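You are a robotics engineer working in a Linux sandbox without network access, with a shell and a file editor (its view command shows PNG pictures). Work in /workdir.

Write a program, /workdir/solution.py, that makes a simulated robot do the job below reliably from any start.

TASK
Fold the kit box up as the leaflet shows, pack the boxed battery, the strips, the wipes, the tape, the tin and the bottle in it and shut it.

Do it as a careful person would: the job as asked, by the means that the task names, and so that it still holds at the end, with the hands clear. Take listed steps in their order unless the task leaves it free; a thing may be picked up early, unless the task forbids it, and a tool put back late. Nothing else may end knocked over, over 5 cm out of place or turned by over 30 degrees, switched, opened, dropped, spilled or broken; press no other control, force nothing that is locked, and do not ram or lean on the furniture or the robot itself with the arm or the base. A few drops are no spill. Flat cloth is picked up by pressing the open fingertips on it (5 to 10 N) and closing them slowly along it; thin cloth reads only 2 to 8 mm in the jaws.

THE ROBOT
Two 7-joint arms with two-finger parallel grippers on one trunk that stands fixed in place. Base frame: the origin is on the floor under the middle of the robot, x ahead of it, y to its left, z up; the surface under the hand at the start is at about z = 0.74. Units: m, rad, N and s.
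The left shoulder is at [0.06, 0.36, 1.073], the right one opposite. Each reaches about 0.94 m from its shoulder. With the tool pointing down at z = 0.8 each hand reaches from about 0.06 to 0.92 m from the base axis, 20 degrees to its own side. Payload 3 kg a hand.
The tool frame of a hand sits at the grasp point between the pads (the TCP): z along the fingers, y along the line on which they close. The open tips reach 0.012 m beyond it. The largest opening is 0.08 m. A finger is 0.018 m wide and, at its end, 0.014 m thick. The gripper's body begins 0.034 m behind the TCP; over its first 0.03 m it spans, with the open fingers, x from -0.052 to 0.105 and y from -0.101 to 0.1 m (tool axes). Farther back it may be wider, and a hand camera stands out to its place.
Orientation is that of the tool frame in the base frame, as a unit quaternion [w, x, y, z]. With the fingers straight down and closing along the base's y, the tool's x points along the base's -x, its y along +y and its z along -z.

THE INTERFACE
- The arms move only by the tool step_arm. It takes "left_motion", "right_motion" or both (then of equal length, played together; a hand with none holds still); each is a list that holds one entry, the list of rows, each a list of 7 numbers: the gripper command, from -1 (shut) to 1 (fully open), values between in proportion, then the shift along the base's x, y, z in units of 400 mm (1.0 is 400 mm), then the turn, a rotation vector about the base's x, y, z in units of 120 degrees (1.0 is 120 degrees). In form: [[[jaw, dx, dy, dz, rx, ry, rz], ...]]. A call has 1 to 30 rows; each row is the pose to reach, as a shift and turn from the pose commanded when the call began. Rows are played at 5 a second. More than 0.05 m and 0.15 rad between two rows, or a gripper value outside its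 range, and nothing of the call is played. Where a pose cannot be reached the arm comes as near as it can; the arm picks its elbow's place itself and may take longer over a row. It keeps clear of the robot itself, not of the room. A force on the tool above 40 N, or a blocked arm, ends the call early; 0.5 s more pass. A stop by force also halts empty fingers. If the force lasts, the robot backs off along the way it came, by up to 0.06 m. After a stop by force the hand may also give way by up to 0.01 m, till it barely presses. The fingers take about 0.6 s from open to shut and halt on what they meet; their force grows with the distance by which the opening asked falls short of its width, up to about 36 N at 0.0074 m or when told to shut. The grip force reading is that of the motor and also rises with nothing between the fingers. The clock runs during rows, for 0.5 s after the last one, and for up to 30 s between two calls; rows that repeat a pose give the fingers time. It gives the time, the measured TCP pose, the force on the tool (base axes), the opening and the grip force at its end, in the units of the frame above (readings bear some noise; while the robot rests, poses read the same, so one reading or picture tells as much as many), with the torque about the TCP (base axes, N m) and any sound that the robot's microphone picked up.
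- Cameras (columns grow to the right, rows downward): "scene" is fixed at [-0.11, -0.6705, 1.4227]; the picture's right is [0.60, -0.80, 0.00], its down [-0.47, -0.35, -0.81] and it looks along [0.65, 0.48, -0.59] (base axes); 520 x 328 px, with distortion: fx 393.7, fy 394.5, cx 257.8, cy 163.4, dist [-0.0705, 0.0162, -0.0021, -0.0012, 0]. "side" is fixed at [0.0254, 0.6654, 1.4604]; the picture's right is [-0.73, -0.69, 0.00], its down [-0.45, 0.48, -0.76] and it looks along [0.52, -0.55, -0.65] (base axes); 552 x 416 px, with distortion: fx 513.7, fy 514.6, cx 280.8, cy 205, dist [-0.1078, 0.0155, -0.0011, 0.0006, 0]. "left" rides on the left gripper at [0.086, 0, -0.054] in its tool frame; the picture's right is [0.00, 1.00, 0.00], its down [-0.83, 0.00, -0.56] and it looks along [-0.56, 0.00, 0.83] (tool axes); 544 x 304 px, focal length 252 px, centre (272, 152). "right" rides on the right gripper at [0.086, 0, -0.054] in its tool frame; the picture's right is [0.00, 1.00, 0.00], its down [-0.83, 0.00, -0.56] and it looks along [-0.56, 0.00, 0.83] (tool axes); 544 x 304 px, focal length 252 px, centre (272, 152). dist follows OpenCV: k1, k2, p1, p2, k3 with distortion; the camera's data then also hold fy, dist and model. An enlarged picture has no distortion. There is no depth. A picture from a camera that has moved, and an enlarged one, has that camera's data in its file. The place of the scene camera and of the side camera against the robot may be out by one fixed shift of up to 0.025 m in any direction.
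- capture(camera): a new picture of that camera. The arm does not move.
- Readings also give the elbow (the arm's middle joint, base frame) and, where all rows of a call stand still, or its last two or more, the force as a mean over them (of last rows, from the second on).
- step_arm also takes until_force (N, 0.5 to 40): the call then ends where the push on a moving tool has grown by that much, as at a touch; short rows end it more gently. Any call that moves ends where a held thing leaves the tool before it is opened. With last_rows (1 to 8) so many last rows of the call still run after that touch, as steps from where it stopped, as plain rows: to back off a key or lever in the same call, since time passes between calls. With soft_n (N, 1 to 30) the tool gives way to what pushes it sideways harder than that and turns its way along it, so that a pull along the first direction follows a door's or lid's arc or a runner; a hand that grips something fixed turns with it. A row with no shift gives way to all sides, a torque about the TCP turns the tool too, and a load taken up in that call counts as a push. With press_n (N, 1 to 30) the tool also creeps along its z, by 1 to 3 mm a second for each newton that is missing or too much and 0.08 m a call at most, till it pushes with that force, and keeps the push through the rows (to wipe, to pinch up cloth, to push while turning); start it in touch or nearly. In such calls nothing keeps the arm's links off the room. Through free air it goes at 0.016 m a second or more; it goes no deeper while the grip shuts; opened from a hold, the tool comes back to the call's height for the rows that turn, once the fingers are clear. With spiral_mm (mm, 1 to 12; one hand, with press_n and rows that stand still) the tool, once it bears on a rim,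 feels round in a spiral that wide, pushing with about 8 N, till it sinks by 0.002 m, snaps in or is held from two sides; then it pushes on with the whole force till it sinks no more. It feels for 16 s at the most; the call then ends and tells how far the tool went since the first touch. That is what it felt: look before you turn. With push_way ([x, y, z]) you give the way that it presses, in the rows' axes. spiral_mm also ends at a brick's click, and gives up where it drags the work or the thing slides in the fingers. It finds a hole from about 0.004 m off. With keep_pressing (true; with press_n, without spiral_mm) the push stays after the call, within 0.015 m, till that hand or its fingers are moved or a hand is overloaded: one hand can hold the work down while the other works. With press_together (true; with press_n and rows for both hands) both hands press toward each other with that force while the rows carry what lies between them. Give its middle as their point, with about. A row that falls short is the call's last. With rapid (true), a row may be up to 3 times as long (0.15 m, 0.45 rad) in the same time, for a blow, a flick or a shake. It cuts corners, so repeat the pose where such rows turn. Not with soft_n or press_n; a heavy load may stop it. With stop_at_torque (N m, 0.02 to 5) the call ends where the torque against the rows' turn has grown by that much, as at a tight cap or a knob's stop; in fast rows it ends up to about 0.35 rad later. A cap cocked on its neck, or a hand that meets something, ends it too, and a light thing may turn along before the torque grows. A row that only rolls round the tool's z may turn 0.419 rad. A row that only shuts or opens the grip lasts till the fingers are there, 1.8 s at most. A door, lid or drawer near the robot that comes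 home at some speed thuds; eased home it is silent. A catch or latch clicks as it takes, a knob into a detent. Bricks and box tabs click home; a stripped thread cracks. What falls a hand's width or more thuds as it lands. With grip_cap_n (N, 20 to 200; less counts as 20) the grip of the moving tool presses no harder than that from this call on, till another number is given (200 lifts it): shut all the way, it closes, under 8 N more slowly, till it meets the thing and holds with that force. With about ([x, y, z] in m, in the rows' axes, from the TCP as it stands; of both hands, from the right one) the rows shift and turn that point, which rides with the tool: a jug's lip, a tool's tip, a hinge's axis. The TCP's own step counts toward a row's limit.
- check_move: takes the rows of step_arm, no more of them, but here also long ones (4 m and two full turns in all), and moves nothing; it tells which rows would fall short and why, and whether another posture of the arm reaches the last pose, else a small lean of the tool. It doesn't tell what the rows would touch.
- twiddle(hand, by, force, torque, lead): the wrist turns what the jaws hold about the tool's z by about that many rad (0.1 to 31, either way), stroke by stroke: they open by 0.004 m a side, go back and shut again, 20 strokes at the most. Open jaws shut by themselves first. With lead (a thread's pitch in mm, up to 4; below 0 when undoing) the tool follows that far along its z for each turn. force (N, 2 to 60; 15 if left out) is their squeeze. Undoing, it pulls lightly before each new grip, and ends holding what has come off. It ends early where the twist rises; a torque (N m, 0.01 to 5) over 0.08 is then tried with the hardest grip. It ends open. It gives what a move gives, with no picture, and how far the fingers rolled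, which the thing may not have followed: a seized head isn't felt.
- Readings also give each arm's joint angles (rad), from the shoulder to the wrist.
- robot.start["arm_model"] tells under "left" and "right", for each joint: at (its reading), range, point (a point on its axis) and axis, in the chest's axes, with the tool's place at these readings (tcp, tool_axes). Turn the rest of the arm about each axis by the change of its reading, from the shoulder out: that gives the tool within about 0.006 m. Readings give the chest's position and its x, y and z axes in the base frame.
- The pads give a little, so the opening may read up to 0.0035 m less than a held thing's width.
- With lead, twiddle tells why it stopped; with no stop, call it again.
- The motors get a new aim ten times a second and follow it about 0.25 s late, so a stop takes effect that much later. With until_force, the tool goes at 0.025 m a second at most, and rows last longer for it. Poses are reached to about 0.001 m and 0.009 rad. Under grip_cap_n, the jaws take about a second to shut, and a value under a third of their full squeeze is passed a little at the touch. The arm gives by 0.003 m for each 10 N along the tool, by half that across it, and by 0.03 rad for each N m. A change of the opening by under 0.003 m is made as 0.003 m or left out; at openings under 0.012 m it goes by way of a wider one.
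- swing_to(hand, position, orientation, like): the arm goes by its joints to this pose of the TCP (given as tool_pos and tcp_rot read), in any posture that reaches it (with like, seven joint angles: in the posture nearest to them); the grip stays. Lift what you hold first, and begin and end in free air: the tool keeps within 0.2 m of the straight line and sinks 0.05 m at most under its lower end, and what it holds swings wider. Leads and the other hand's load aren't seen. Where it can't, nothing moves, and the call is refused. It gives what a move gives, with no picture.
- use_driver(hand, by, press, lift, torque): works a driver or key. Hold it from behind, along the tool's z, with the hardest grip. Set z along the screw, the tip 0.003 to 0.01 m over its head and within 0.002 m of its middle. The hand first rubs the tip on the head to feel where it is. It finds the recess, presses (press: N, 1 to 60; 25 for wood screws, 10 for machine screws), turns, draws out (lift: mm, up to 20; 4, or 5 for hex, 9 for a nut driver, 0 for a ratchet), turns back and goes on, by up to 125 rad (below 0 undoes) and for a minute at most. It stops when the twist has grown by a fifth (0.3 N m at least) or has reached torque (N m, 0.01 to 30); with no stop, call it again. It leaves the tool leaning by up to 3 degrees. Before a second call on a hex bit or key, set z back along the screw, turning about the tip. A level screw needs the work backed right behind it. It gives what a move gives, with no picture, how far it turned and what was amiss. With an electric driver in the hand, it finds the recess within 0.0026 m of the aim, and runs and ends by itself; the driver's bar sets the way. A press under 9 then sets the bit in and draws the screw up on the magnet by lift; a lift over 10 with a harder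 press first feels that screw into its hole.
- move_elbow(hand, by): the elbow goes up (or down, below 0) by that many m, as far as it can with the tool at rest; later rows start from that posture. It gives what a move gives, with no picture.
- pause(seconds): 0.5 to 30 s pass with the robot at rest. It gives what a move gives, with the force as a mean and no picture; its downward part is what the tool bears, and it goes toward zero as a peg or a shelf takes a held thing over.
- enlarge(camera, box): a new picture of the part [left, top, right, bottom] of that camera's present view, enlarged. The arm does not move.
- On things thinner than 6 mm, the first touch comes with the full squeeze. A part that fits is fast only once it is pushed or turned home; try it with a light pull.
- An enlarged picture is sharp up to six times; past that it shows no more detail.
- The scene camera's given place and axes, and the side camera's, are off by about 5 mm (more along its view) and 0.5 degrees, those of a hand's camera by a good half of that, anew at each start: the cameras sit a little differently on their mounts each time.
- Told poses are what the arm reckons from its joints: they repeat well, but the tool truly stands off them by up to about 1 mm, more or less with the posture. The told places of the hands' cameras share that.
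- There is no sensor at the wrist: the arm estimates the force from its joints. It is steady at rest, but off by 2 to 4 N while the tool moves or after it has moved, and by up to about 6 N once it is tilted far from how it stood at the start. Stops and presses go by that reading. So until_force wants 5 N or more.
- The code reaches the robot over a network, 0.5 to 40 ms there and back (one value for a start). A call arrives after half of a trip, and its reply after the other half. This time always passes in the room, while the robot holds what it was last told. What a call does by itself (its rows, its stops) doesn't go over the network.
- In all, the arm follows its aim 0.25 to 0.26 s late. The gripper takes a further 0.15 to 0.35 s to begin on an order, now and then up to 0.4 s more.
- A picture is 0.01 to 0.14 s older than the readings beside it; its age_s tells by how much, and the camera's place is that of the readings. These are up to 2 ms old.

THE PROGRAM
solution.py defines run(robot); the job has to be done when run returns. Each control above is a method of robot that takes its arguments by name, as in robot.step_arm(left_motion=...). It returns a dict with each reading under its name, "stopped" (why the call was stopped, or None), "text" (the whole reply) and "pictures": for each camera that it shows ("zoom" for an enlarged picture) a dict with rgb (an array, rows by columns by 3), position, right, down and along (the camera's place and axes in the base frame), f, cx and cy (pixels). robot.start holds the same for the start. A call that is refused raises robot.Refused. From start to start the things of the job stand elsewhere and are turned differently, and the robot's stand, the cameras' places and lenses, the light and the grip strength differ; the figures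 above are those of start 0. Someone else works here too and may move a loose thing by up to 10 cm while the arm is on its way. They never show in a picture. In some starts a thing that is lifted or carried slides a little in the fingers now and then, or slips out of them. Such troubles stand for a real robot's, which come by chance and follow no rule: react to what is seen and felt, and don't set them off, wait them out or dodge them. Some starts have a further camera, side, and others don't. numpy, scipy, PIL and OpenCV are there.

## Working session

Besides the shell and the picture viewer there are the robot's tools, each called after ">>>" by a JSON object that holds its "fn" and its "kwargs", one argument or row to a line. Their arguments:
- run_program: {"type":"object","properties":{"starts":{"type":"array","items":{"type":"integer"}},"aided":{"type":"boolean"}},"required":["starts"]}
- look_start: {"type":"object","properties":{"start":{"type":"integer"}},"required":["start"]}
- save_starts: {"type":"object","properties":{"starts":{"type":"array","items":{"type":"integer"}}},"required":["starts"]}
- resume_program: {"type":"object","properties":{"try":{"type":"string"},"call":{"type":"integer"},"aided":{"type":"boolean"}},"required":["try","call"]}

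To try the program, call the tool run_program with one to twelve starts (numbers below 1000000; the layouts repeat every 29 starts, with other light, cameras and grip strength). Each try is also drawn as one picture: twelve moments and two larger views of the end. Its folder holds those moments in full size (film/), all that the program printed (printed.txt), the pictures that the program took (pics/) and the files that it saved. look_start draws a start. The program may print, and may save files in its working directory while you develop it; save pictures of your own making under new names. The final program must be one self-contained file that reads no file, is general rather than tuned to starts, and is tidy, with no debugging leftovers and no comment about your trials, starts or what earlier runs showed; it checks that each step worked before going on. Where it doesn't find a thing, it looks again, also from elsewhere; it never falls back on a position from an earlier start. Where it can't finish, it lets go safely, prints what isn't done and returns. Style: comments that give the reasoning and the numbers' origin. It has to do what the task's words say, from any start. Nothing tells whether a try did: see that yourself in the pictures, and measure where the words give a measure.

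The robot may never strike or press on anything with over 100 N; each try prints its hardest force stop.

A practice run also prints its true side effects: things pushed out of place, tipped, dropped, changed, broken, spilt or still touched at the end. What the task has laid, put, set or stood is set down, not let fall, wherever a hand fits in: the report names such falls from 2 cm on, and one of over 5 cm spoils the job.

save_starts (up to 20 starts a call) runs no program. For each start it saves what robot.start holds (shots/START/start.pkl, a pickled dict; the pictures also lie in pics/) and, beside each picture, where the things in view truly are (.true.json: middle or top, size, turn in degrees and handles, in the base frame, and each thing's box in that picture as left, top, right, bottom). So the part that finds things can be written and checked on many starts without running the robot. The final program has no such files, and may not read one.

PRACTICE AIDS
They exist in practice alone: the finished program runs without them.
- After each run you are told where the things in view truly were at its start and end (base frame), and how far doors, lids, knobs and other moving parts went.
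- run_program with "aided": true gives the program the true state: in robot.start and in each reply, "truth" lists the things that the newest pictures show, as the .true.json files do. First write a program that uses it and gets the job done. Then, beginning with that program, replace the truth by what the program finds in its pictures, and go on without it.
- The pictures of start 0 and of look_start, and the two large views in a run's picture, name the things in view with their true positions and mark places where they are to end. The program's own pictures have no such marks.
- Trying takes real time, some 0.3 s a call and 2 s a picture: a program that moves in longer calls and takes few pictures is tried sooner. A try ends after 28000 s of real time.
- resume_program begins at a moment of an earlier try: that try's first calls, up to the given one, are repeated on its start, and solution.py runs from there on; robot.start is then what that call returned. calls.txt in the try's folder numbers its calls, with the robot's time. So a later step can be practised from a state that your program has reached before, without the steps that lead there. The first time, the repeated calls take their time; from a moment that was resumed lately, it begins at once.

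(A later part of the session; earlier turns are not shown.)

```bash
cd /workdir; cat dev/core.py
```

```text
import collections
import contextlib
import itertools
import re

import cv2
import numpy as np
from scipy.spatial.transform import Rotation

DEG = np.pi / 180
UP = np.array([0.0, 0.0, 1.0])
TIP = np.array([0.0, 0.0, 12.0])
WRIST = 207.0
TABLE = 740.0
CARD = 3.0
HANDS = ('left', 'right')
SHOULDERS = {'left': np.array([60.0, 360.0]), 'right': np.array([60.0, -360.0])}


class Upset(Exception):
    """Something is not as expected: the hands let go, look again and repeat the step."""


# ---------------------------------------------------------------- geometry

def sin(a):
    return np.sin(a * DEG)


def cos(a):
    return np.cos(a * DEG)


def wrap(a, period=360):
    return (a + period / 2) % period - period / 2


def heading(a):
    return np.array([cos(a), sin(a), 0.0])


def bearing(way):
    return np.arctan2(way[1], way[0]) / DEG


def turn(axis, degrees):
    return cv2.Rodrigues(np.array(axis, float) * degrees * DEG)[0]


def attitude(camera, lean=0.0, toward=0.0):
    """Fingers down, the camera side facing `camera`; the hand's top then leans `toward` (headings, degrees)."""
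    x = heading(camera)
    return turn(heading(toward + 90), lean) @ np.column_stack([x, np.cross(-UP, x), -UP])


def block(xs, ys, zs):
    return np.array(list(itertools.product(xs, ys, zs)), float)


class Frame:
    """The box's own axes: u toward the robot, v toward the lid, w up from the table."""

    def __init__(self, x, y, yaw, mirror=False):
        self.origin, self.yaw, self.mirror = np.array([x, y, TABLE]), yaw, mirror
        self.axes = turn(UP, yaw) @ np.diag([-1.0 if mirror else 1.0, 1, 1])
        self.flip = np.diag([1, -1.0 if mirror else 1.0, 1])

    def point(self, p):
        return self.origin + np.array(p, float) @ self.axes.T

    def local(self, p):
        return (np.array(p, float) - self.origin) @ self.axes

    def way(self, d):
        return [float(a) for a in self.axes @ np.array(d, float)]

    def pose(self, p, R, part=TIP):
        """The TCP pose that puts the tool's point `part` at p."""
        return self.point(np.array(p, float) - R @ np.array(part, float)), self.axes @ R @ self.flip

    def unpose(self, pose, part=TIP):
        R = self.axes.T @ pose[1] @ self.flip
        return self.local(pose[0]) + R @ np.array(part, float), R


# ---------------------------------------------------------------- the hands

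def hand_blocks(opening):
    """The hand as blocks (x range, y range, lowest z) in tool axes: fingers, their roots, body, plug box, camera, wrist."""
    gap = opening / 2
    fingers = [(-9, 9, *sorted((s * gap, s * (gap + thick))), z) for s in (1, -1) for thick, z in ((14, 12), (27, -14))]
    return np.array(fingers + [(-31, 31, -101, 101, -34), (-54, -30, -16, 16, -47), (30, 105, -16, 16, -50), (-55, 55, -55, 55, -115)])


def hand_corners(p, R):
    """Points on the lower edges of the hand whose fingertips are at p."""
    corners = [block((x0, x1), np.linspace(y0, y1, 2 + int((y1 - y0) / 60)), (z,)) for x0, x1, y0, y1, z in hand_blocks(0)]
    return (np.vstack(corners) - TIP) @ R.T + p


def gap_to(points, pose, blocks):
    """How far the points stay from the blocks, which go on upward because the hand comes from above."""
    q = ((points - pose[0]) @ pose[1])[:, None]
    x0, x1, y0, y1, z = blocks.T
    return np.maximum.reduce([x0 - q[..., 0], q[..., 0] - x1, y0 - q[..., 1], q[..., 1] - y1, q[..., 2] - z]).min(initial=500)


def tool_pose(reading, hand):
    w, x, y, z = reading[hand + '_tcp_rot']
    return np.array(reading[hand + '_tool_pos']) * 1000, Rotation.from_quat([x, y, z, w]).as_matrix()


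def wrist_roll(hand, pose):
    """The last joint's angle for this pose, counted from the middle of its range, which goes 164 degrees either way."""
    return wrap(bearing(pose[1][:, 0]) - bearing(pose[0][:2] - SHOULDERS[hand]) - (135 if hand == 'left' else 225))


def stretch(hand, pose):
    """How far the wrist is from the shoulder's axis, and how near it may come before the elbow is folded right up."""
    wrist = pose[0] - WRIST * pose[1][:, 2]
    # Folded up, the arm keeps joint 6 200 mm from the shoulder, and the hand's axis lies 88 mm beyond that joint.
    return np.linalg.norm(wrist[:2] - SHOULDERS[hand]), 88 + np.sqrt(max(204 ** 2 - (wrist[2] - 1073) ** 2, 135 ** 2))


def eased(hand, p, R):
    """The pose, leaning away from the shoulder about the fingertips if it is too near for the arm."""
    reach, least = stretch(hand, (p, R))
    lean = turn(heading(bearing(p[:2] - SHOULDERS[hand]) + 90), np.clip(least - reach, 0, 110) / (WRIST + TIP[2]) / DEG)
    return p + R @ TIP - lean @ R @ TIP, lean @ R


def robot_parts(reading):
    """Convex bodies around the fingers, hands and wrists, to be left out of the pictures."""
    parts = []
    for hand in HANDS:
        (p, R), gap = tool_pose(reading, hand), reading[hand + '_opening'] * 500
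        own = [np.vstack([block((-9, 9), (s * gap, s * (gap + 14)), (low,)), block((-9, 9), (s * gap, s * (gap + thick)), (high,))])
               for s in (1, -1) for low, high, thick in ((12, -9, 14), (-6, -36, 27))]
        own += [block((-54, 31), (-102, 102), (-36, -115)), block((-50, 50), (-50, 50), (-115, -260))]
        parts += [corners @ R.T + p for corners in own]
    return parts


class Arms:
    """Plays poses (base frame; position, rotation and perhaps an opening) and keeps track of what was commanded."""

    def __init__(self, robot):
        self.robot, self.last = robot, robot.start
        self.aim = {hand: self.pose(hand) for hand in HANDS}
        self.jaw = {hand: self.opening(hand) for hand in HANDS}
        self.unsure, self.clicks = set(), 0

    def pose(self, hand):
        return tool_pose(self.last, hand)

    def opening(self, hand):
        return self.last[hand + '_opening'] * 1000

    def force(self, hand):
        return np.array(self.last[hand + '_wrist_force'], float)

    def route(self, hand, poses, opening=None, step=40.0, twist=8.0):
        """Rows through the poses, at most `step` mm and `twist` degrees apart."""
        (p0, R0), rows, jaw = self.aim[hand], [], self.jaw[hand] if opening is None else opening
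        for p, R, *more in poses:
            jaw = more[0] if more else jaw
            # A roll may have to go the long way round, to stay within the last joint's range.
            roll = wrap(bearing(R[:, 0]) - bearing(R0[:, 0]))
            if abs(roll) > 30:
                roll += 360 * round((wrist_roll(hand, (p, R)) - wrist_roll(hand, (p0, R0)) - roll) / 360)
            tilt = Rotation.from_matrix(turn(UP, -roll) @ R @ R0.T).as_rotvec() / DEG
            n = int(max(1, np.ceil(np.linalg.norm(p - p0) / step), np.ceil(np.hypot(roll, np.linalg.norm(tilt)) / twist)))
            for n in (n, 2 * n, 4 * n):
                way = [eased(hand, p0 + (p - p0) * k, turn(UP, roll * k) @ turn(tilt, k) @ R0) for k in np.arange(n + 1) / n]
                if all(np.trace(a[1].T @ b[1]) > 1 + 2 * cos(8.4) for a, b in zip(way, way[1:])):
                    break
            rows += [(*pose, jaw) for pose in way[1:]]
            p0, R0 = p, R
        return rows

    def play(self, routes, may_stop=False, carrying=False, **options):
        """Plays each hand's rows. A stop is an upset, unless it may stop: then the answer tells whether it got through."""
        n, done, slips = max(map(len, routes.values())), 0, 0
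        routes = {hand: rows + rows[-1:] * (n - len(rows)) for hand, rows in routes.items()}
        while done < n:
            end, motions = min(n, done + 30), {}
            for hand, rows in routes.items():
                p0, R0 = self.aim[hand]
                motions[hand] = np.array([[np.clip(jaw / 40 - 1, -1, 1), *(p - p0) / 400,
                                           *Rotation.from_matrix(R @ R0.T).as_rotvec() / (120 * DEG)] for p, R, jaw in rows[done:end]])
                end = min([end, *done + np.flatnonzero(abs(motions[hand][:, 1:]).max(1) > 0.99)])
            self.last = self.robot.step_arm(**{hand + '_motion': [rows[:end - done].tolist()] for hand, rows in motions.items()}, **options)
            self.clicks += sum(line.count('click') for line in self.last['text'].splitlines() if line.startswith('heard'))
            why = self.last['stopped'] or ('out of reach' if 'out of reach' in self.last['text'] else None)
            for hand, rows in routes.items():
                p, R, self.jaw[hand] = rows[end - 1]
                if 'press_n' in options:
                    # The press has crept along its way; the aim lies 1 mm beyond the tool for each 4 N.
                    way = np.array(options['push_way'])
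                    p = p + way * (way @ (self.pose(hand)[0] - p) - 0.25 * way @ self.force(hand))
                self.aim[hand] = self.pose(hand) if why else (p, R)
                if why or 'press_n' in options:
                    self.unsure.add(hand)
            if why and 'left the tool' in why and not carrying and slips < 6:
                # A finger that slides off a panel it pushes reads like a lost load: go on from that row.
                row = re.search(r'row (\d+)', why)
                end, slips = done + (int(row.group(1)) - 1 if row else 0), slips + 1
            elif why and (why == 'out of reach' or not may_stop):
                raise Upset(why)
            elif why:
                return False
            done = end
        return True

    def move(self, hand, *poses, opening=None, step=40.0, twist=8.0, free=False, **options):
        through = self.play({hand: self.route(hand, poses or [self.aim[hand]], opening, step, twist)}, **options)
        if free and through:
            self.resync(hand)
        return through

    def press(self, hand, poses, force, way, **options):
        return self.move(hand, *poses, press_n=force, push_way=way, **options)

    def go(self, poses, **options):
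        """Moves through free air with one hand or both, and stands still long enough for a sharp picture."""
        self.play({hand: self.route(hand, way + way[-1:] * 2) for hand, way in poses.items()}, **options)
        for hand in poses:
            self.resync(hand)

    def resync(self, hand):
        """In free air the tool stands where it is commanded, which a press or a stop has left unknown."""
        if hand in self.unsure or np.linalg.norm(self.pose(hand)[0] - self.aim[hand][0]) > 1.5:
            self.aim[hand] = self.pose(hand)
            self.unsure.discard(hand)

    def unwind(self, hand):
        """Near the trunk the shoulder's first and third joints wind up against each other, which costs reach later."""
        joints = self.last[hand + '_joint angles']
        if abs(joints[2]) > 1.3:
            with contextlib.suppress(self.robot.Refused):
                self.last = self.robot.swing_to(hand=hand, position=self.last[hand + '_tool_pos'], orientation=self.last[hand + '_tcp_rot'],
                                                like=[0.6, -0.3, 0, joints[3], 0, 1.0, 0.6])
                log('   unwound', hand, np.round(joints, 1), np.round(self.last[hand + '_joint angles'], 1))  # DEV
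                self.aim[hand] = self.pose(hand)

    def pause(self, seconds):
        self.last = self.robot.pause(seconds=seconds)
```

```bash
cd /workdir; sed -n 1,330p dev/job.py
```

```text
# ---------------------------------------------------------------- the job

# Fingertips, attitude and opening of each hand for the first looks. The cameras face three ways, which shows their
# errors on the mounts, and the fingers hide other parts of the table when open than when shut.
SURVEY = (((380, 260, 1140), (180, 12, 0), (380, -300, 1140), (180, 12, 0), 80),
          ((380, 260, 1140), (180, 12, 0), (380, -300, 1140), (180, 12, 0), 0),
          ((520, 170, 1080), (90, 0, 0), (520, -230, 1080), (270, 0, 0), 0),
          ((720, 300, 1090), (20, 15, 200), (720, -350, 1090), (340, 15, 160), 80))
SECOND_LOOK = (((620, 380, 1090), (180, 10, 0), (620, -430, 1090), (180, 10, 0), 80),
               ((480, 420, 1060), (90, 20, 270), (480, -480, 1060), (270, 20, 90), 80),
               ((780, 330, 1090), (90, 10, 270), (780, -380, 1090), (270, 10, 90), 80))
# Where each item goes (u, v, heading of its length): one layer, with 6 mm around it and the fingers as it is set
# down in this order, and clear of where the wings and the flap come in.
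SLOTS = {'battery': (-40, -26, 0), 'strips': (-5, 40, 90), 'wipes': (50, 5, 0),
         'tape': (53, -47, 90), 'tin': (54, 54, 90), 'bottle': (-60, 40, 90)}
# The fingertips take an item 7 mm above its foot, which puts the pads on the middle of its sides.
GRIP_HEIGHT = 7.0
Grasp = collections.namedtuple('Grasp', 'cost hand R width opening plain')


def on_chain(front, top, inner, r):
    """The point on the inner wall's outside that lies r from its crease, with the three creases at these angles."""
    def along(a):
        return np.array([0, -cos(a), sin(a)])
    slope = front + top + inner
    return [0, -89, 1.5] + 50 * along(front) + 7 * along(front + top) + r * along(slope) + 1.5 * along(slope - 90)


class Job:
    """F is the hand at the box's front wall, B the one at its lid. Places are in the box's axes unless said otherwise."""

    def __init__(self, robot):
        self.robot, self.arms = robot, Arms(robot)
        self.mounts = {hand: np.zeros(6) for hand in HANDS}
        self.folds, self.items, self.held, self.done = {}, {}, {}, []
        self.attempt, self.misses = 0, []

    # ------------------------------------------------------------ looking

    def view(self, hand):
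        picture = self.robot.capture(camera=hand)['pictures'][hand]
        keep(self, picture, hand)  # DEV
        return View(picture, hand, self.mounts[hand], robot_parts(self.arms.last))

    def look_round(self, stations):
        views = []
        for left, left_attitude, right, right_attitude, opening in stations:
            ways = {}
            for hand, p, angles in (('left', left, left_attitude), ('right', right, right_attitude)):
                q, Q = self.arms.aim[hand]
                # Each new attempt looks from a little elsewhere.
                p = p + heading(100 * self.attempt) * 35 * (self.attempt > 0)
                ways[hand] = [(np.r_[q[:2], max(q[2], 1060)], Q), (p, attitude(*angles), opening)]
            self.arms.go(ways)
            views += [self.view(hand) for hand in HANDS]
        return views

    def survey(self):
        """Finds the blank, and by its known outline the cameras' errors; then the table's edge, the leaflet and the items."""
        views = self.look_round(SURVEY)
        fit = fit_box(views[:4], search_box(views[:4], Frame(500, 0, 0), {}, range(0, 360, 6)), {}, {})
        mounts = {hand: np.zeros(6) for hand in HANDS}
        fit = fit_box(views, fit.place, {}, {}, mounts, (8, 4, 3, 3))
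        log('survey', fit.share, mounts)  # DEV
        if fit.share < 0.85:
            raise Upset('the blank is not seen at one place in all the pictures')
        mirror = abs(wrap(fit.place.yaw)) < 90
        self.mounts, self.box = mounts, Frame(*fit.place.origin[:2], fit.place.yaw, mirror)
        self.F, self.B = HANDS[::-1] if mirror else HANDS
        self.edge, self.leaflet = find_table_edge(views, self.box), find_leaflet(views, self.box)
        if self.leaflet is None:
            raise Upset('the leaflet is not seen')
        self.find_items(views, ITEMS)
        if len(self.items) < len(ITEMS):
            views += self.look_round(SECOND_LOOK)
            self.find_items(views, ITEMS)
        self.clutter = find_clutter(views, self.box, self.leaflet, self.edge, self.items)
        # Between the outermost things that lie on it, there is surely table.
        ys = [spot.middle[1] for spot in self.items.values()] + list(self.box.point([(0, -190, 0), (0, 300, 0)])[:, 1])
        self.span = min(ys) - 10, max(ys) + 10
        log('edge', np.round(self.edge, 2), 'leaflet', self.leaflet.middle.round(), 'clutter', len(self.clutter) // 3, {n: s.middle[:2].round().tolist() for n, s in self.items.items()})  # DEV
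        # A close look tells a camera's shift on its mount from its turn.
        self.arms.go({hand: [(np.array([480.0, y, 1060]), attitude(180))] for hand, y in zip(HANDS, (250, -250))})
        self.hover({self.F: ((40, -110), attitude(0), 0), self.B: ((40, 230), attitude(0), 0)})
        views, mounts = views[:8] + [self.view(hand) for hand in HANDS], dict(mounts)
        fit = fit_box(views, self.box, {}, {}, mounts, (6, 4, 3))
        log('survey', fit.share, mounts)  # DEV
        if fit.share > 0.93:
            self.mounts, self.box = mounts, fit.place

    def find_items(self, views, names, radius=np.inf):
        """Notes where the pictures show these items on the table; answers with those that they don't show."""
        missing = []
        for name in names:
            def possible(p):
                near = name not in self.items or np.linalg.norm(p - self.items[name].middle) < radius
                return near and p[0] > self.edge[0] + self.edge[1] * p[1] - 10 and self.leaflet.gap(p) > 10
            spot = agree(views, name, TABLE, possible)
            if spot:
                in_tray = (abs(self.box.local(spot.middle)[:2]) < (106, 89)).all()
                self.items[name] = spot._replace(middle=spot.middle + UP * CARD * in_tray)
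            else:
                missing.append(name)
        return missing

    def loose(self):
        return {name: spot for name, spot in self.items.items() if name not in self.done}

    def stand_back(self):
        """Both hands go up to where their cameras, between them, see all of the box."""
        ways = {}
        for hand, v in ((self.F, -110), (self.B, 230)):
            p, R = self.tip(hand)
            ways[hand] = [self.box.pose([p[0], p[1], max(p[2], self.top() + 40)], R), self.box.pose([100, v, 260], attitude(0, 12, 180)) + (0,)]
        self.arms.go(ways)
        for hand in HANDS:
            self.arms.unwind(hand)

    def inspect(self, *guesses):
        """Measures the box's place and folds. Each guess names folds that may have changed, and what they may be now."""
        self.stand_back()
        views, unsure = [self.view(hand) for hand in HANDS], {name for guess in guesses for name in guess}
        slack = {**dict.fromkeys(self.folds, 1.5), **dict.fromkeys(unsure, 30)}
        for far in (False, True):
            fits, place = [], self.box
            for guess in guesses or ({},):
                folds = {**self.folds, **guess}
                for span in (40, 10) if far else ():
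                    place = search_box(views, place, folds, place.yaw + np.linspace(-span, span, 17))
                fits.append(fit_box(views, place, folds, slack))
            fit = min(fits, key=lambda f: f.misfit)
            seen(self, 'inspect', fit, views)  # DEV
            if fit.share > 0.8 and fit.unsure < 1.5:
                self.box = fit.place
                self.folds.update({name: fit.folds[name] for name in unsure})
                self.find_items(views, self.loose(), 130)
                return views
        raise Upset('the box is not seen as it should be')

    def check(self, *hands):
        """A look from where the hands are now, to be sure that the box still lies there, and to the millimetre."""
        views = [self.view(hand) for hand in hands or HANDS]
        fit = fit_box(views, self.box, self.folds, {name: 1 for name in self.folds}, reaches=(12, 6, 4, 3), off=3)
        seen(self, 'check', fit, views)  # DEV
        if fit.share < 0.55:
            raise Upset('the box has moved')
        self.box = fit.place
        return views

    # ------------------------------------------------------------ simple moves

    def tip(self, hand, part=TIP):
        return self.box.unpose(self.arms.aim[hand], part)

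    def top(self):
        """The height of the box's highest point, with the walls' 53 mm as the least."""
        return max(53, box_points(self.box, self.folds)[:, 2].max() - TABLE)

    def lift(self, hand, height=90):
        p, R = self.tip(hand)
        self.arms.move(hand, self.box.pose([p[0], p[1], max(p[2], height)], R), free=True)

    def hover(self, goals, height=None):
        """Brings each hand over its goal (place, attitude, opening), by way of a height that clears the box."""
        ways, height = {}, height or self.top() + 37
        for hand, (p, R, opening) in goals.items():
            q, Q = self.tip(hand)
            ways[hand] = [self.box.pose([q[0], q[1], max(q[2], height)], Q), self.box.pose([p[0], p[1], height], R) + (opening,)]
        self.arms.go(ways)

    def descend(self, hand, p, R, part=TIP):
        """At 90 mm/s, so that meeting something unforeseen ends in a moderate force."""
        self.arms.move(hand, self.box.pose(p, R, part), step=18, free=True)

    def touch(self, hand, p, R, part=TIP, deeper=3.0):
        """Feels down for the card at p and answers with its height. The force reading may jump as a move begins."""
        for _ in range(3):
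            through = self.arms.move(hand, self.box.pose(p - UP * deeper, R, part), step=1.5, until_force=7, may_stop=True)
            height = self.box.unpose(self.arms.pose(hand), part)[0][2]
            if through or height < p[2] + 1.5:
                break
        if abs(height - p[2]) > 3:
            raise Upset('the card is not felt where it should be')
        self.arms.aim[hand] = self.box.pose([p[0], p[1], height], R, part)
        return height

    def bear(self, hand, force):
        self.arms.press(hand, [self.arms.aim[hand]] * 3, force, [0, 0, -1], keep_pressing=True, may_stop=True)
        self.hold_force = force

    def hold(self, hand, u, v, R, force=25):
        """Pins the card to the table with the shut fingers, and goes on pressing."""
        self.hover({hand: ((u, v), R, 0)})
        p = np.array([u, v, CARD + (block((-9, 9), (-13, 13), (0,)) @ R[2]).max()])
        self.descend(hand, p + UP * 5, R)
        self.touch(hand, p, R)
        self.bear(hand, force)

    def hold_for(self, holder, u, v, R, force, hand, p, Q, opening=0):
        """One hand pins the box while the other waits over its work at p; both look before and after."""
        self.hover({holder: ((u, v), R, 0), hand: (p, Q, opening)})
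        self.check()
        self.hold(holder, u, v, R, force)
        self.check(hand)

    # ------------------------------------------------------------ folding

    def meet_edge(self, hand, holder, edge, out, R, part, push):
        """Sets the side of the shut fingers against a flat panel's edge, hard enough to lift it by friction."""
        arms, at, o = self.arms, self.box.pose, heading(out)
        # The arm's height is unsure by 1 mm and the card is 3 mm thick, so its top is felt first, where table bears it.
        overhang = self.on_table(edge) < -15
        gauge = edge - o * (-12 if overhang else 9 + np.clip(4 - self.on_table(edge), 0, 20))
        # The hand goes across low down, where its wrist passes under the other arm.
        p, Q = self.tip(hand, part)
        arms.go({hand: [at([p[0], p[1], 30], Q, part), at(gauge + UP * 30, R, part)]})
        self.descend(hand, gauge + UP * 7, R, part)
        top = 0 if overhang else self.touch(hand, gauge + UP * CARD, R, part)
        arms.move(hand, at(gauge + UP * (top + 3), R, part), at(edge + o * 5 + UP * (top + 3), R, part), step=8)
        arms.move(hand, *[at(edge + o * 5 + UP * (top - d), R, part) for d in (0, 1, 1.6, 2.2)], may_stop=True)
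        show(self, f'down {top:.1f}', hand)  # DEV
        if arms.force(holder)[2] < 0.5 * self.hold_force:
            self.bear(holder, self.hold_force)
        arms.move(hand, at(edge - o * 0.5 + UP * (top - 2.2), R, part), step=2, may_stop=True)
        # The press overshoots by a share of what is missing, so it is built up in steps.
        for force in np.linspace(8, push, 2 + (push > 15)):
            arms.press(hand, [arms.aim[hand]] * 4, force, self.box.way(-o))
        show(self, 'preload', hand, holder)  # DEV
        return top - 2.2

    def on_table(self, p):
        x, y, _ = self.box.point(p)
        return x - self.edge[0] - self.edge[1] * y

    def fold_panel(self, name, hand, holder, crease, aside, length, camera, angle, lean=0):
        """Lifts a flat panel by its edge and pushes it over to `angle`; held there for 6 s, it stays at 0.6 of that.

        The hard pushes go through `crease`, in line with the holder, or they would spin the box. The last part is
        done `aside` from there, where the two hands can pass each other.
        """
        arms, at, out = self.arms, self.box.pose, PANELS[name][2]
        crease, o, R, way = np.r_[crease, 0.0], heading(out), attitude(camera), self.box.way(-heading(out))
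        part, now = TIP + np.array([9, 13, 0]) * np.round(R.T @ -o), self.folds.get(name, 0)

        def rise(p, a, start):
            return at(p + UP * length * (sin(a) - sin(start)) - o * length * (cos(start) - cos(a)), R, part)

        if now < 9:
            # The crease takes up to 6.5 N at the edge, and friction gives half of the push. That carries the edge to
            # 32 degrees, from where it springs back to 12 mm above the table: enough for the finger's side.
            push = 22 if name == 'flap' else 16 if name == 'near wing' else 20
            low = self.meet_edge(hand, holder, crease + o * length, out, R, part, push)
            p = self.tip(hand, part)[0]
            arms.press(hand, [rise(p, a, 0) for a in [*np.arange(1, 10, 1.25), *range(10, 33, 2)] + [32] * 6], push, way)
            show(self, 'lifted', hand)  # DEV
            q = self.box.unpose(arms.pose(hand), part)[0]
            give = (q - crease) @ o - np.sqrt(max(length ** 2 - (q[2] - low) ** 2, 0))
            if abs(give) > 14:
                raise Upset(f'the {name} did not come up')
            crease, now = crease + o * (give + 1), 12
            clear = crease + o * (length + 7) + UP * (q[2] + 8)
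            arms.move(hand, at(q + o * 3 + UP * 8, R, part), at(clear, R, part), at(clear + aside, R, part), step=20, free=True)
        else:
            self.hover({hand: (crease + aside + o * (length * cos(min(now, 85)) + 22), R, 0)}, 60)
        crease = crease + aside
        p = crease + o * (length * cos(min(now, 85)) + 3.5) + UP * max(2.5, length * sin(now) - 12)
        arms.move(hand, at(p + o * 3, R, part), at(p, R, part), step=15, may_stop=True)
        if now < 50:
            arms.press(hand, [rise(p, a, now) for a in [now] * 5 + [*np.arange(now + 2, 61, 3)]], 10, way)
        show(self, '58', hand)  # DEV
        # Up to the vertical the edge rests on the finger's side; beyond it the finger's corner bears 12 mm from the edge.
        r = length - 12
        arc = [at(crease + o * (length * cos(a) + 1.5) + UP * (length * sin(a) - 11.5), R, part) for a in (68, 76, 84) if a > now - 4]
        over = [at(crease + o * (r * cos(a) + 1.5 * sin(a)) + UP * (1.5 + r * sin(a) - 1.5 * cos(a)),
                   attitude(camera, lean * min(1, (a - 92) / 40), out), part) for a in np.linspace(92, angle, int((angle - 92) / 8) + 1)]
        arms.move(hand, *arc, *over)
        show(self, 'folded', hand)  # DEV
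        arms.pause(6)
        arms.move(hand, *over[-2::-2], at(crease + o * 20 + UP * r, R, part), free=True)
        self.folds[name] = 0.58 * angle

    def measure(self, name):
        """A panel that stands upright shows little of its outline and may read too high: it never rests beyond the forecast."""
        forecast = self.folds.get(name, 0)
        # Pushed far over, a side bends its ears back against the flat front and back walls.
        ears = [ear for ear, panel in PANELS.items() if panel[0] == name]
        self.inspect(*[{name: a, **dict.fromkeys(ears, -10 * (a > 70))} for a in (forecast, 45, 15, 0)])
        if forecast > 70:
            self.folds[name] = min(self.folds[name], forecast)

    def expect(self, name, least):
        self.measure(name)
        if self.folds[name] < least:
            raise Upset(f'the {name} stands at {self.folds[name]:.0f} degrees')

    def fold_side(self, name):
        """A side has to rest upright: if it leans out, its ears stand too high for the inner wall to pass over them."""
        s = 1 if 'near' in name else -1
        # The near side is folded by the hand that it points to, so that the arms don't cross.
        t = -1 if s > 0 and (self.box.axes[1, 0] > 0) ^ (self.F == 'left') ^ (len(self.misses) % 2 == 1) else 1
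        hand, holder = (self.F, self.B)[::t]
        if self.folds.get(name, 0) < 72:
            R = attitude(0, 25, 155 * t) if s > 0 else attitude(0, 19, 90)
            self.hold_for(holder, -40 * s, 47 * t, R, 27, hand, (s * 166, -70 * t), attitude(0))
            self.fold_panel(name, hand, holder, (s * 106.5, 34 * t), np.array([0, -104 * t, 0]), 50, 0, 155, 15)
            self.expect(name, 72)

    def fold_ear(self, name):
        """Pinches an ear and turns it about its crease: a finger's push would bend the side instead."""
        su, sv = 1 if 'near' in name else -1, 1 if 'back' in name else -1
        arms, (hand, holder) = self.arms, (self.B, self.F)[::sv]
        tilt, start = turn([0, 1, 0], su * 3), self.folds.get(name, 0)

        def grip(a, height=31):
            spin = tilt @ turn(UP, su * sv * a)
            return [su * 106.5, sv * 85.7, 1.5] + spin @ [0, sv * 38, height], spin @ R

        def sweep(angles):
            arms.move(hand, *[self.box.pose(*grip(a)) for a in angles])

        # Of the two ways to face the ear, the wrist has room for the whole turn in one.
        R = attitude(-90 * su * sv)
        if abs(wrist_roll(hand, self.box.pose(*grip(77)))) > 90:
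            R = attitude(90 * su * sv)
        if arms.force(holder)[2] > 12 and self.tip(holder)[0][2] < 12:
            self.hover({hand: (*grip(start), 40)}, 75)
            self.check(hand)
        else:
```

```bash
cd /workdir; sed -n 330,650p dev/job.py
```

```text
        else:
            self.hold_for(holder, 0, -170 if sv > 0 else 215, attitude(0, 10, -90 * sv), 25, hand, *grip(start), 40)
        self.descend(hand, *grip(start))
        arms.move(hand, opening=0, grip_cap_n=20)
        show(self, 'pinched', hand)  # DEV
        if not 1.2 < arms.opening(hand) < 6:
            raise Upset(f'the {name} is not between the fingers')
        try:
            sweep(np.arange(start + 7, 154, 7.5).tolist() + [154])
        finally:
            spin = tilt.T @ self.box.unpose(arms.pose(hand))[1] @ R.T
            self.folds[name] = max(start, 0.58 * ((su * sv * bearing(spin[:, 0]) + 90) % 360 - 90))
        arms.pause(6)
        pinched = arms.opening(hand) > 1.2
        sweep(np.linspace(154, 90, 9)[1:])
        arms.move(hand, opening=30)
        arms.move(hand, self.box.pose(*grip(90, 80)), free=True)
        show(self, 'ear released', hand)  # DEV
        if not pinched:
            self.folds[name] = start
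            raise Upset(f'the {name} slipped from the fingers')

    def raise_front(self):
        """Front wall, wall top and inner wall lie as one chain. Lifted by its end and held, it stays 25 mm up."""
        arms, hand, R, part = self.arms, self.F, attitude(0), TIP - [0, 13, 0]
        self.hold_for(self.B, 0, 20, attitude(0, 10, 90), 25, hand, (0, -200), R)
        at = self.box.pose
        self.meet_edge(hand, self.B, np.array([0, -194.3, 0]), -90, R, part, 12)
        # A steady push would buckle the 105 mm chain. Bowed by 3 mm, it keeps up 10 N by its own spring.
        p = self.tip(hand, part)[0]
        arms.move(hand, *[at(p + [0, 105 - np.sqrt(105 ** 2 - h * h) + 3 * min(1, h / 40) ** 1.2, h], R, part)
                          for h in [1, 2, 3, 4, 6, 8, *range(10, 74, 3)]])
        show(self, 'lifted', hand)  # DEV
        arms.pause(3)
        p = self.tip(hand, part)[0]
        arms.move(hand, at(p + [0, -4, 8], R, part), at([0, -235, p[2] + 8], R, part), step=20, free=True)

    def roll_front(self):
        """Pushes the front wall up, then the wall top and the inner wall over the ears and down into the tray."""
        arms, hand, rest = self.arms, self.F, self.chain()
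        start = sum(rest)

        def pushing(slope, inward=0):
            """The leading finger on the inner wall's outside, when that has turned by `slope` in all."""
            # The crease with the longest lever gives first: the front wall until the ears stop it, then the wall top.
            load = np.clip((slope - start) / 26, 0, 1)
            top, inner = rest[1] + 11 * load, rest[2] + np.interp(slope, (110, 150), (8, 14)) * load
            # The front wall bends the ears in. Sliding toward the crease, the finger's friction eases that, and beyond
            # 150 degrees it draws the wall back, so that the ears spring out from under the inner wall.
            front = min(slope - top - inner, np.interp(slope, (150, 172), (92, 86)))
            top = min(slope - front - inner, max(79, top))
            p = on_chain(front, top, slope - front - top, np.interp(slope, (92, 150), (42, 34)) if slope > 90 else 48.3)
            if slope <= 90:
                p += [0, inward * np.interp(slope, (start + 15, max(start + 16, 80)), (1, 0)), -np.interp(slope, (30, 70, 90), (14, 12, 6.3))]
                p[2] = max(p[2], 2.5)
            # The hand leans in, so that the finger keeps its lever when the inner wall comes down on the ears.
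            lean, opening = np.interp(slope, (135, 173, 208, 222), (0, 25, 42, 45)), np.interp(slope, (98, 125), (0, 50))
            return self.box.pose(p, attitude(0, lean, 90), TIP - [0, opening / 2 + 13, 0]) + (opening,)

        def straddling(inner, outer, w, lean=0):
            return self.box.pose([0, inner, w], attitude(0, lean, 90), TIP - [0, (inner - outer) / 2, 0]) + (inner - outer,)

        p, R = self.box.unpose(pushing(start)[:2])
        p += 12 * np.array([0, -sin(max(start, 90)), -cos(max(start, 90))])
        self.hold_for(self.B, 0, 260, attitude(0, 12, 90), 15, hand, p, R, pushing(start)[2])
        self.descend(hand, p, R)
        inward = 0
        if start < 60:
            # Friction has to carry the end until the push turns the wall by itself.
            arms.move(hand, pushing(start, -2), step=4)
            arms.press(hand, [arms.aim[hand]] * 5, 7, self.box.way([0, 1, 0]))
            inward = np.clip((arms.aim[hand][0] - pushing(start)[0]) @ self.box.axes[:, 1], -6, 8)
            show(self, f'engaged {inward:.1f}', hand)  # DEV
        slopes = [*np.arange(start, 90, 4), *np.arange(max(start, 94), 222, 4), 222]
        for k in (70, 90, 110, 130, 150):  # DEV
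            if [1 for slope in slopes if k - (70 if k == 70 else 20) < slope <= k]:  # DEV
                arms.move(hand, *[pushing(slope, inward) for slope in slopes if k - (70 if k == 70 else 20) < slope <= k], step=8, twist=3)  # DEV
                show(self, f'roll {k}', hand)  # DEV
        #F arms.move(hand, *[pushing(slope, inward) for slope in slopes if slope <= 150], step=8, twist=3)
        # From here on the push goes down into the table, and the leaning hand needs the holder's room.
        p, R = self.tip(self.B)
        arms.move(self.B, self.box.pose(p + UP * 30, R), self.box.pose(p + [0, 90, 90], R), free=True)
        for k in (168, 186, 204, 222):  # DEV
            arms.move(hand, *[pushing(slope, inward) for slope in slopes if k - 18 < slope <= k], step=8, twist=3)  # DEV
            show(self, f'roll {k}', hand)  # DEV
        #F arms.move(hand, *[pushing(slope) for slope in slopes if slope > 150], step=8, twist=3)
        # The hand rights itself, one finger inside the inner wall and one outside the front wall.
        arms.move(hand, *[straddling(*state) for state in ((-64, -114, 37, 28), (-61, -106, 33, 12), (-60, -94, 29), (-60, -92, 22),
                                                           (-58, -92, 12), (-66, -92, 12))], step=2.5, twist=2.5)
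        show(self, 'rolled', hand)  # DEV

    def latch_front(self):
        """With both walls pinched, the palm presses the wall top down and rocks; eased, the two tabs click into their slots."""
        arms, at, hand, R, down = self.arms, self.box.pose, self.F, attitude(0), [0, 0, -1]
        for rock in (2, 2.5, 3, 3):
            # The tabs drag on the floor for the last 20 degrees. Each time the inner finger rises, its friction eases them.
            for _ in range(3):
                arms.move(hand, *[at([0, -85.7, 12], attitude(0, 4 * a, 90)) for a in (1, 1, -1, -1) * 2 + (0, 0)],
                          opening=8.3, step=4, grip_cap_n=200, may_stop=True)
                show(self, 'squeezing', hand)  # DEV
                if arms.opening(hand) < 12:
                    break
            arms.move(hand, at([0, -85.7, -1], R), step=1.5, may_stop=True)
            show(self, 'down', hand)  # DEV
            arms.press(hand, [at([0, -85.7, -1], attitude(0, rock * a, 90)) for a in (1, 1, -1, -1) * 3 + (0, 0)], 30, down, may_stop=True)
            show(self, 'rocked', hand)  # DEV
            arms.press(hand, [arms.aim[hand]] * 8, 30, down, opening=12, may_stop=True)
            show(self, 'eased', hand)  # DEV
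            arms.move(hand, at([0, -85.7, 12], R), step=4, may_stop=True)
            if arms.clicks >= 2:
                break
        arms.move(hand, opening=70)
        self.lift(hand)

    def chain(self):
        return [self.folds.get(name, 0) for name in ('front', 'top', 'inner')]

    def fold_front(self):
        """Only tabs that are in their slots keep the front wall upright."""
        if on_chain(*self.chain(), 48.3)[2] < 8:
            self.raise_front()
            self.inspect(*GUESSES['front'][-2:], dict(front=0, top=0, inner=0))
            if on_chain(*self.chain(), 48.3)[2] < 8:
                raise Upset('the front wall did not come up')
        if self.chain()[0] < 84:
            self.arms.clicks = 0
            self.roll_front()
        else:
            self.hover({self.F: ((0, -81), attitude(0), 45)})
            self.descend(self.F, [0, -81, 12], attitude(0))
        self.latch_front()
        # The wall top bears on the ears, which draws the sides upright.
        self.folds.update({name: 89 for name in self.folds if 'side' in name and self.arms.clicks})
        self.inspect(*GUESSES['front'])
        if self.arms.clicks < 2 or self.folds['front'] < 84:
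            raise Upset('the tabs are not in their slots')
        self.folds.update(GUESSES['front'][0])

    def fold_flap(self):
        """The flap is left short of square, so that it bears on the inner wall: its friction keeps the lid shut."""
        if self.folds.get('flap', 0) < 70:
            self.hold_for(self.F, 0, 195, attitude(-90, 25, -90), 27, self.B, (0, 350), attitude(90))
            self.fold_panel('flap', self.B, self.F, (0, 307), np.zeros(3), 41, 90, 132)
            self.expect('flap', 70)

    def fold_wing(self, name):
        """The wings are left beyond square, so that they pass inside the side walls."""
        if self.folds.get(name, 0) >= 89:
            return
        if 'near' in name:
            self.hold_for(self.F, -82, 224, attitude(-90, 22, -90), 27, self.B, (156, 248), attitude(90))
            self.fold_panel(name, self.B, self.F, (102, 248), np.array([0, 26, 0]), 41.5, 90, 165)
        else:
            # With the hands' bodies along v, they stay clear of the leaflet.
            self.hold_for(self.F, 78, 224, attitude(-90, 22, -90), 27, self.B, (-153, 276), attitude(0))
            self.fold_panel(name, self.B, self.F, (-102, 248), np.array([0, 26, 0]), 41.5, 0, 165, 20)
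        self.expect(name, 89)

    def on_lid(self, back, lid, r, R, edge):
        """The finger's point `edge` on the lid's outside, r from its crease; the lid's end rests on its side while it is low."""
        def along(a):
            return np.array([0, cos(a), sin(a)])
        slope, low = back + lid, back + lid < 90
        p = [0, 89, 1.5] + 50 * along(back) + (168 if low else r) * along(slope) + 1.5 * along(slope - 90)
        return self.box.pose(p, R, TIP + edge - UP * 16 * low)

    def tuck_back_ears(self, angle):
        """An ear that rests short of square overhangs the back wall's crease and jams it. One finger gets it farther than a pinch."""
        for su in (1, -1):
            def behind(a, off=0, w=30):
                p = [su * 106.5, 85.7, w] + turn(UP, su * a) @ [su * (1.5 + off), 42, 0]
                return self.box.pose(p, attitude(-90, np.interp(a, (90, 140), (14, 22)), 90), TIP + [9, -13 * su, 0])

            p, R = self.box.unpose(behind(88, 8))
            self.hover({self.B: (p, R, 0)})
            self.descend(self.B, p, R)
            angles = np.linspace(88, angle, 10)
            self.arms.move(self.B, *[behind(a) for a in angles])
            show(self, 'tucked ear', self.B, self.F)  # DEV
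            self.arms.pause(6)
            self.arms.move(self.B, *[behind(a) for a in angles[-2::-2]], behind(88, 4), behind(88, 4, 70))
            self.view(self.B); show(self, 'left ear', self.B, self.F)  # DEV

    def fold_back(self):
        """Raises the back wall against the ears. The lid's weight takes it down to about 30 degrees again."""
        arms, F, B, flap = self.arms, self.F, self.B, self.folds['flap']

        def grip(a):
            return ([0, 89, 1.5] + turn([1, 0, 0], a) @ [0, 218 + 20 * cos(flap), 20 * sin(flap)],
                    turn([1, 0, 0], flap - 90 + min(a, 48)) @ attitude(0))

        def lifting(slope, lid=8):
            return self.on_lid(slope - lid, lid, 152, attitude(90, np.clip(60 - slope * 2 / 3, 0, 45), 90), [-9, 0, 0])

        # The empty tray would tip, so F holds it by the front wall.
        start = self.folds.get('back', 0) + self.folds.get('lid', 0)
        self.hover({F: ((0, -85.7), attitude(0), 40), B: ((50, 160), attitude(0), 0)})
        self.check()
        self.descend(F, [0, -85.7, 30], attitude(0))
        arms.move(F, opening=0, grip_cap_n=20)
        self.tuck_back_ears(min(160 + 5 * self.attempt, 170))
        if start < 20:
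            self.hover({B: (*grip(start), 40)})
            self.descend(B, *grip(start))
            arms.move(B, opening=0, grip_cap_n=20)
            show(self, 'pinched', B, F)  # DEV
            if arms.opening(B) < 1.2:
                raise Upset('the flap is not between the fingers')
            arms.move(B, *[self.box.pose(*grip(a)) for a in np.arange(start + 3, 58, 3)])
            arms.pause(3)
            arms.move(B, *[self.box.pose(*grip(a)) for a in range(54, 26, -3)])
            arms.move(B, opening=50)
            p, R = self.tip(B)
            arms.move(B, self.box.pose(p - R[:, 2] * 45, R))
            show(self, 'clear', B)  # DEV
        p, R = self.box.unpose(lifting(25))
        self.hover({B: (p + [0, 35, 0], R, 0)}, 200)
        self.descend(B, p + [0, 35, 0], R)
        arms.move(B, *[lifting(slope) for slope in (25, 35, 45, 60, 75, 88)], lifting(102, 12), step=10)
        show(self, 'up', B)  # DEV
        arms.pause(2)
        arms.move(B, *[lifting(slope) for slope in (88, 75, 60, 48)], step=20)
        p, R = self.tip(B)
        arms.move(B, self.box.pose(p + [0, 40, 0], R))
        arms.move(F, opening=50)
        self.folds.update(back=30, lid=3)
        self.inspect(*GUESSES['back'])
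        # A back wall that jams halfway rests near 14 degrees, and the lid's crease has given instead.
        if self.folds['back'] + self.folds['lid'] * (self.attempt > 1) < 20:
            raise Upset('the back wall did not come up')

    # ------------------------------------------------------------ making room

    def make_room(self):
        """Slides the box to where the hands reach it and clear the leaflet; items that lie in the way go aside first."""
        to_fold = [name for name in STEPS if name not in self.done]
        for _ in range(6):
            goal, blocked, cost = plan_place(self.box, self.folds, to_fold, self.leaflet, self.edge, self.span, self.loose(), self.misses)
            if to_fold[0] == 'back':
                raised = {**self.folds, 'back': 33}
                blocked += [name for name, spot in self.loose().items() if self.choose_grasp(name, spot, raised).cost > 50]
            log('plan', goal.origin[:2].round(), round(goal.yaw), blocked, round(cost, 1))  # DEV
            if blocked:
                self.put_aside(blocked[0], goal)
            elif goal is not self.box:
                self.slide(goal)
            else:
                return
            self.inspect()

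    def slide(self, goal):
        """Pressing on the blank doesn't drag it, so it is led by the near side wall."""
        arms, hand, R = self.arms, self.B, turn([0, 1, 0], 6) @ attitude(90)
        p = np.array([106.5 + 22 * sin(6), 50, 22])
        self.park(self.F)
        self.hover({hand: (p, R, 50)})
        self.check()
        self.descend(hand, p, R)
        arms.move(hand, opening=0, grip_cap_n=30)
        show(self, 'pinched', hand)  # DEV
        if not 1.2 < arms.opening(hand) < 12:
            raise Upset('the side wall is not between the fingers')
        now = np.r_[self.box.origin[:2], goal.yaw + wrap(self.box.yaw - goal.yaw)]
        places = [Frame(*slide_way(now, np.r_[goal.origin[:2], goal.yaw], k), goal.mirror) for k in np.linspace(0, 1, 7)]
        try:
            arms.move(hand, *[place.pose(p + UP, R) for place in places], step=6, twist=2, carrying=True)
        finally:
            self.box = min(places, key=lambda place: np.linalg.norm(place.pose(p, R)[0] - arms.pose(hand)[0]))
        show(self, 'slid', hand)  # DEV
        arms.move(hand, opening=40)

    # ------------------------------------------------------------ carrying (base frame)

    def obstacles(self, but, folds=None):
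        others = [item_points(name, spot) for name, spot in self.items.items() if name != but]
        return np.vstack([box_points(self.box, folds or self.folds), self.clutter, *others])

    def choose_grasp(self, name, spot, folds=None):
        """The plainest grip that the arm reaches and that keeps the hand off the box, the leaflet and the other things."""
        length, width, height, _ = ITEMS[name]
        p = spot.middle + UP * (GRIP_HEIGHT - height / 2)
        hand = min(HANDS, key=lambda h: np.linalg.norm(p[:2] - SHOULDERS[h]))
        points = self.obstacles(name, folds)
        points = points[np.linalg.norm((points - p)[:, :2], axis=1) < 260]
        # A carton that is gripped askew turns into line as the fingers shut.
        sides = [(a, width, 0) for a in range(0, 360, 15) if name in ROUND]
        sides += [(spot.yaw + a + skew, width, skew) for a in (0, 180) for skew in (0, 16, -16) if name not in ROUND]
        sides += [(spot.yaw + a, length, 0) for a in (90, 270) if name in ('wipes', 'strips')]
        grasps = []
        for (camera, across, skew), lean, spare in itertools.product(sides, (0, 15, -15, 28, -28), (22, 10)):
            R, opening = attitude(camera, lean, camera), min(across + spare + abs(skew) / 2, 80)
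            tcp = p + UP * 9 * abs(sin(lean)) - R @ TIP
            cost = abs(wrap(camera - 180)) / 120 + 3 * (lean != 0) + abs(lean) / 15 + 4 * (across != width) + 5 * (skew != 0) + (spare < 20)
            cost += 60 * (abs(wrist_roll(hand, (tcp, R))) > 160)
            reach, least = stretch(hand, (tcp, R))
            cost += 60 * (not least - 35 < reach < REACH + 5) + max(0, reach - REACH + 20, least - reach) / 4
            if cost < min((g.cost for g in grasps), default=np.inf):
                blocks = hand_blocks(opening)
                gap = min(gap_to(points, (tcp, R), blocks[:4]) + 3, gap_to(points, (tcp, R), blocks[4:]) - 3,
                          self.leaflet.gap(hand_corners(tcp + R @ TIP, R)).min() - 5)
                grasps.append(Grasp(cost + 100 * (gap < 3) + max(0, 14 - gap) / 4, hand, R, across, opening, lean == 0 and across == width))
        return min(grasps, key=lambda g: g.cost)

    def travel(self, hand, p, R, opening=None):
        """Brings the fingertips to p, as low as is clear on the way: what slips then doesn't fall far."""
        name, (q, Q) = self.held.get(hand), self.arms.aim[hand]
        q, points = q + Q @ TIP, self.obstacles(name)
        blocks = np.vstack([hand_blocks(self.arms.jaw[hand] if name else 80), [(-55, 55, -36, 36, 22)][:bool(name)] or np.empty((0, 5))])
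        for z in np.arange(p[2], TABLE + 320, 15):
            way = [(np.r_[q[:2], max(q[2], z)] - Q @ TIP, Q), (np.r_[p[:2], z] - R @ TIP, R)]
            rows = self.arms.route(hand, way, step=25, twist=12)[len(self.arms.route(hand, way[:1], step=25)):]
            if all(gap_to(points, row, blocks) > 6 and self.leaflet.gap(hand_corners(row[0] + row[1] @ TIP, row[1])).min() > 8 for row in rows[:-1]):
                break
        way[1] += (self.arms.jaw[hand] if opening is None else opening,)
        self.arms.go({hand: way + [(p - R @ TIP, R)]}, carrying=bool(name))

    def park(self, hand):
        """Out of the other hand's way, with the tray in view."""
        p, R = self.tip(hand)
        goal = np.array([max(380, self.box.origin[0] - 100), SHOULDERS[hand][1] + 40 * np.sign(SHOULDERS[hand][1]), TABLE + 290])
        if np.linalg.norm(self.arms.aim[hand][0] - goal) > 30:
```

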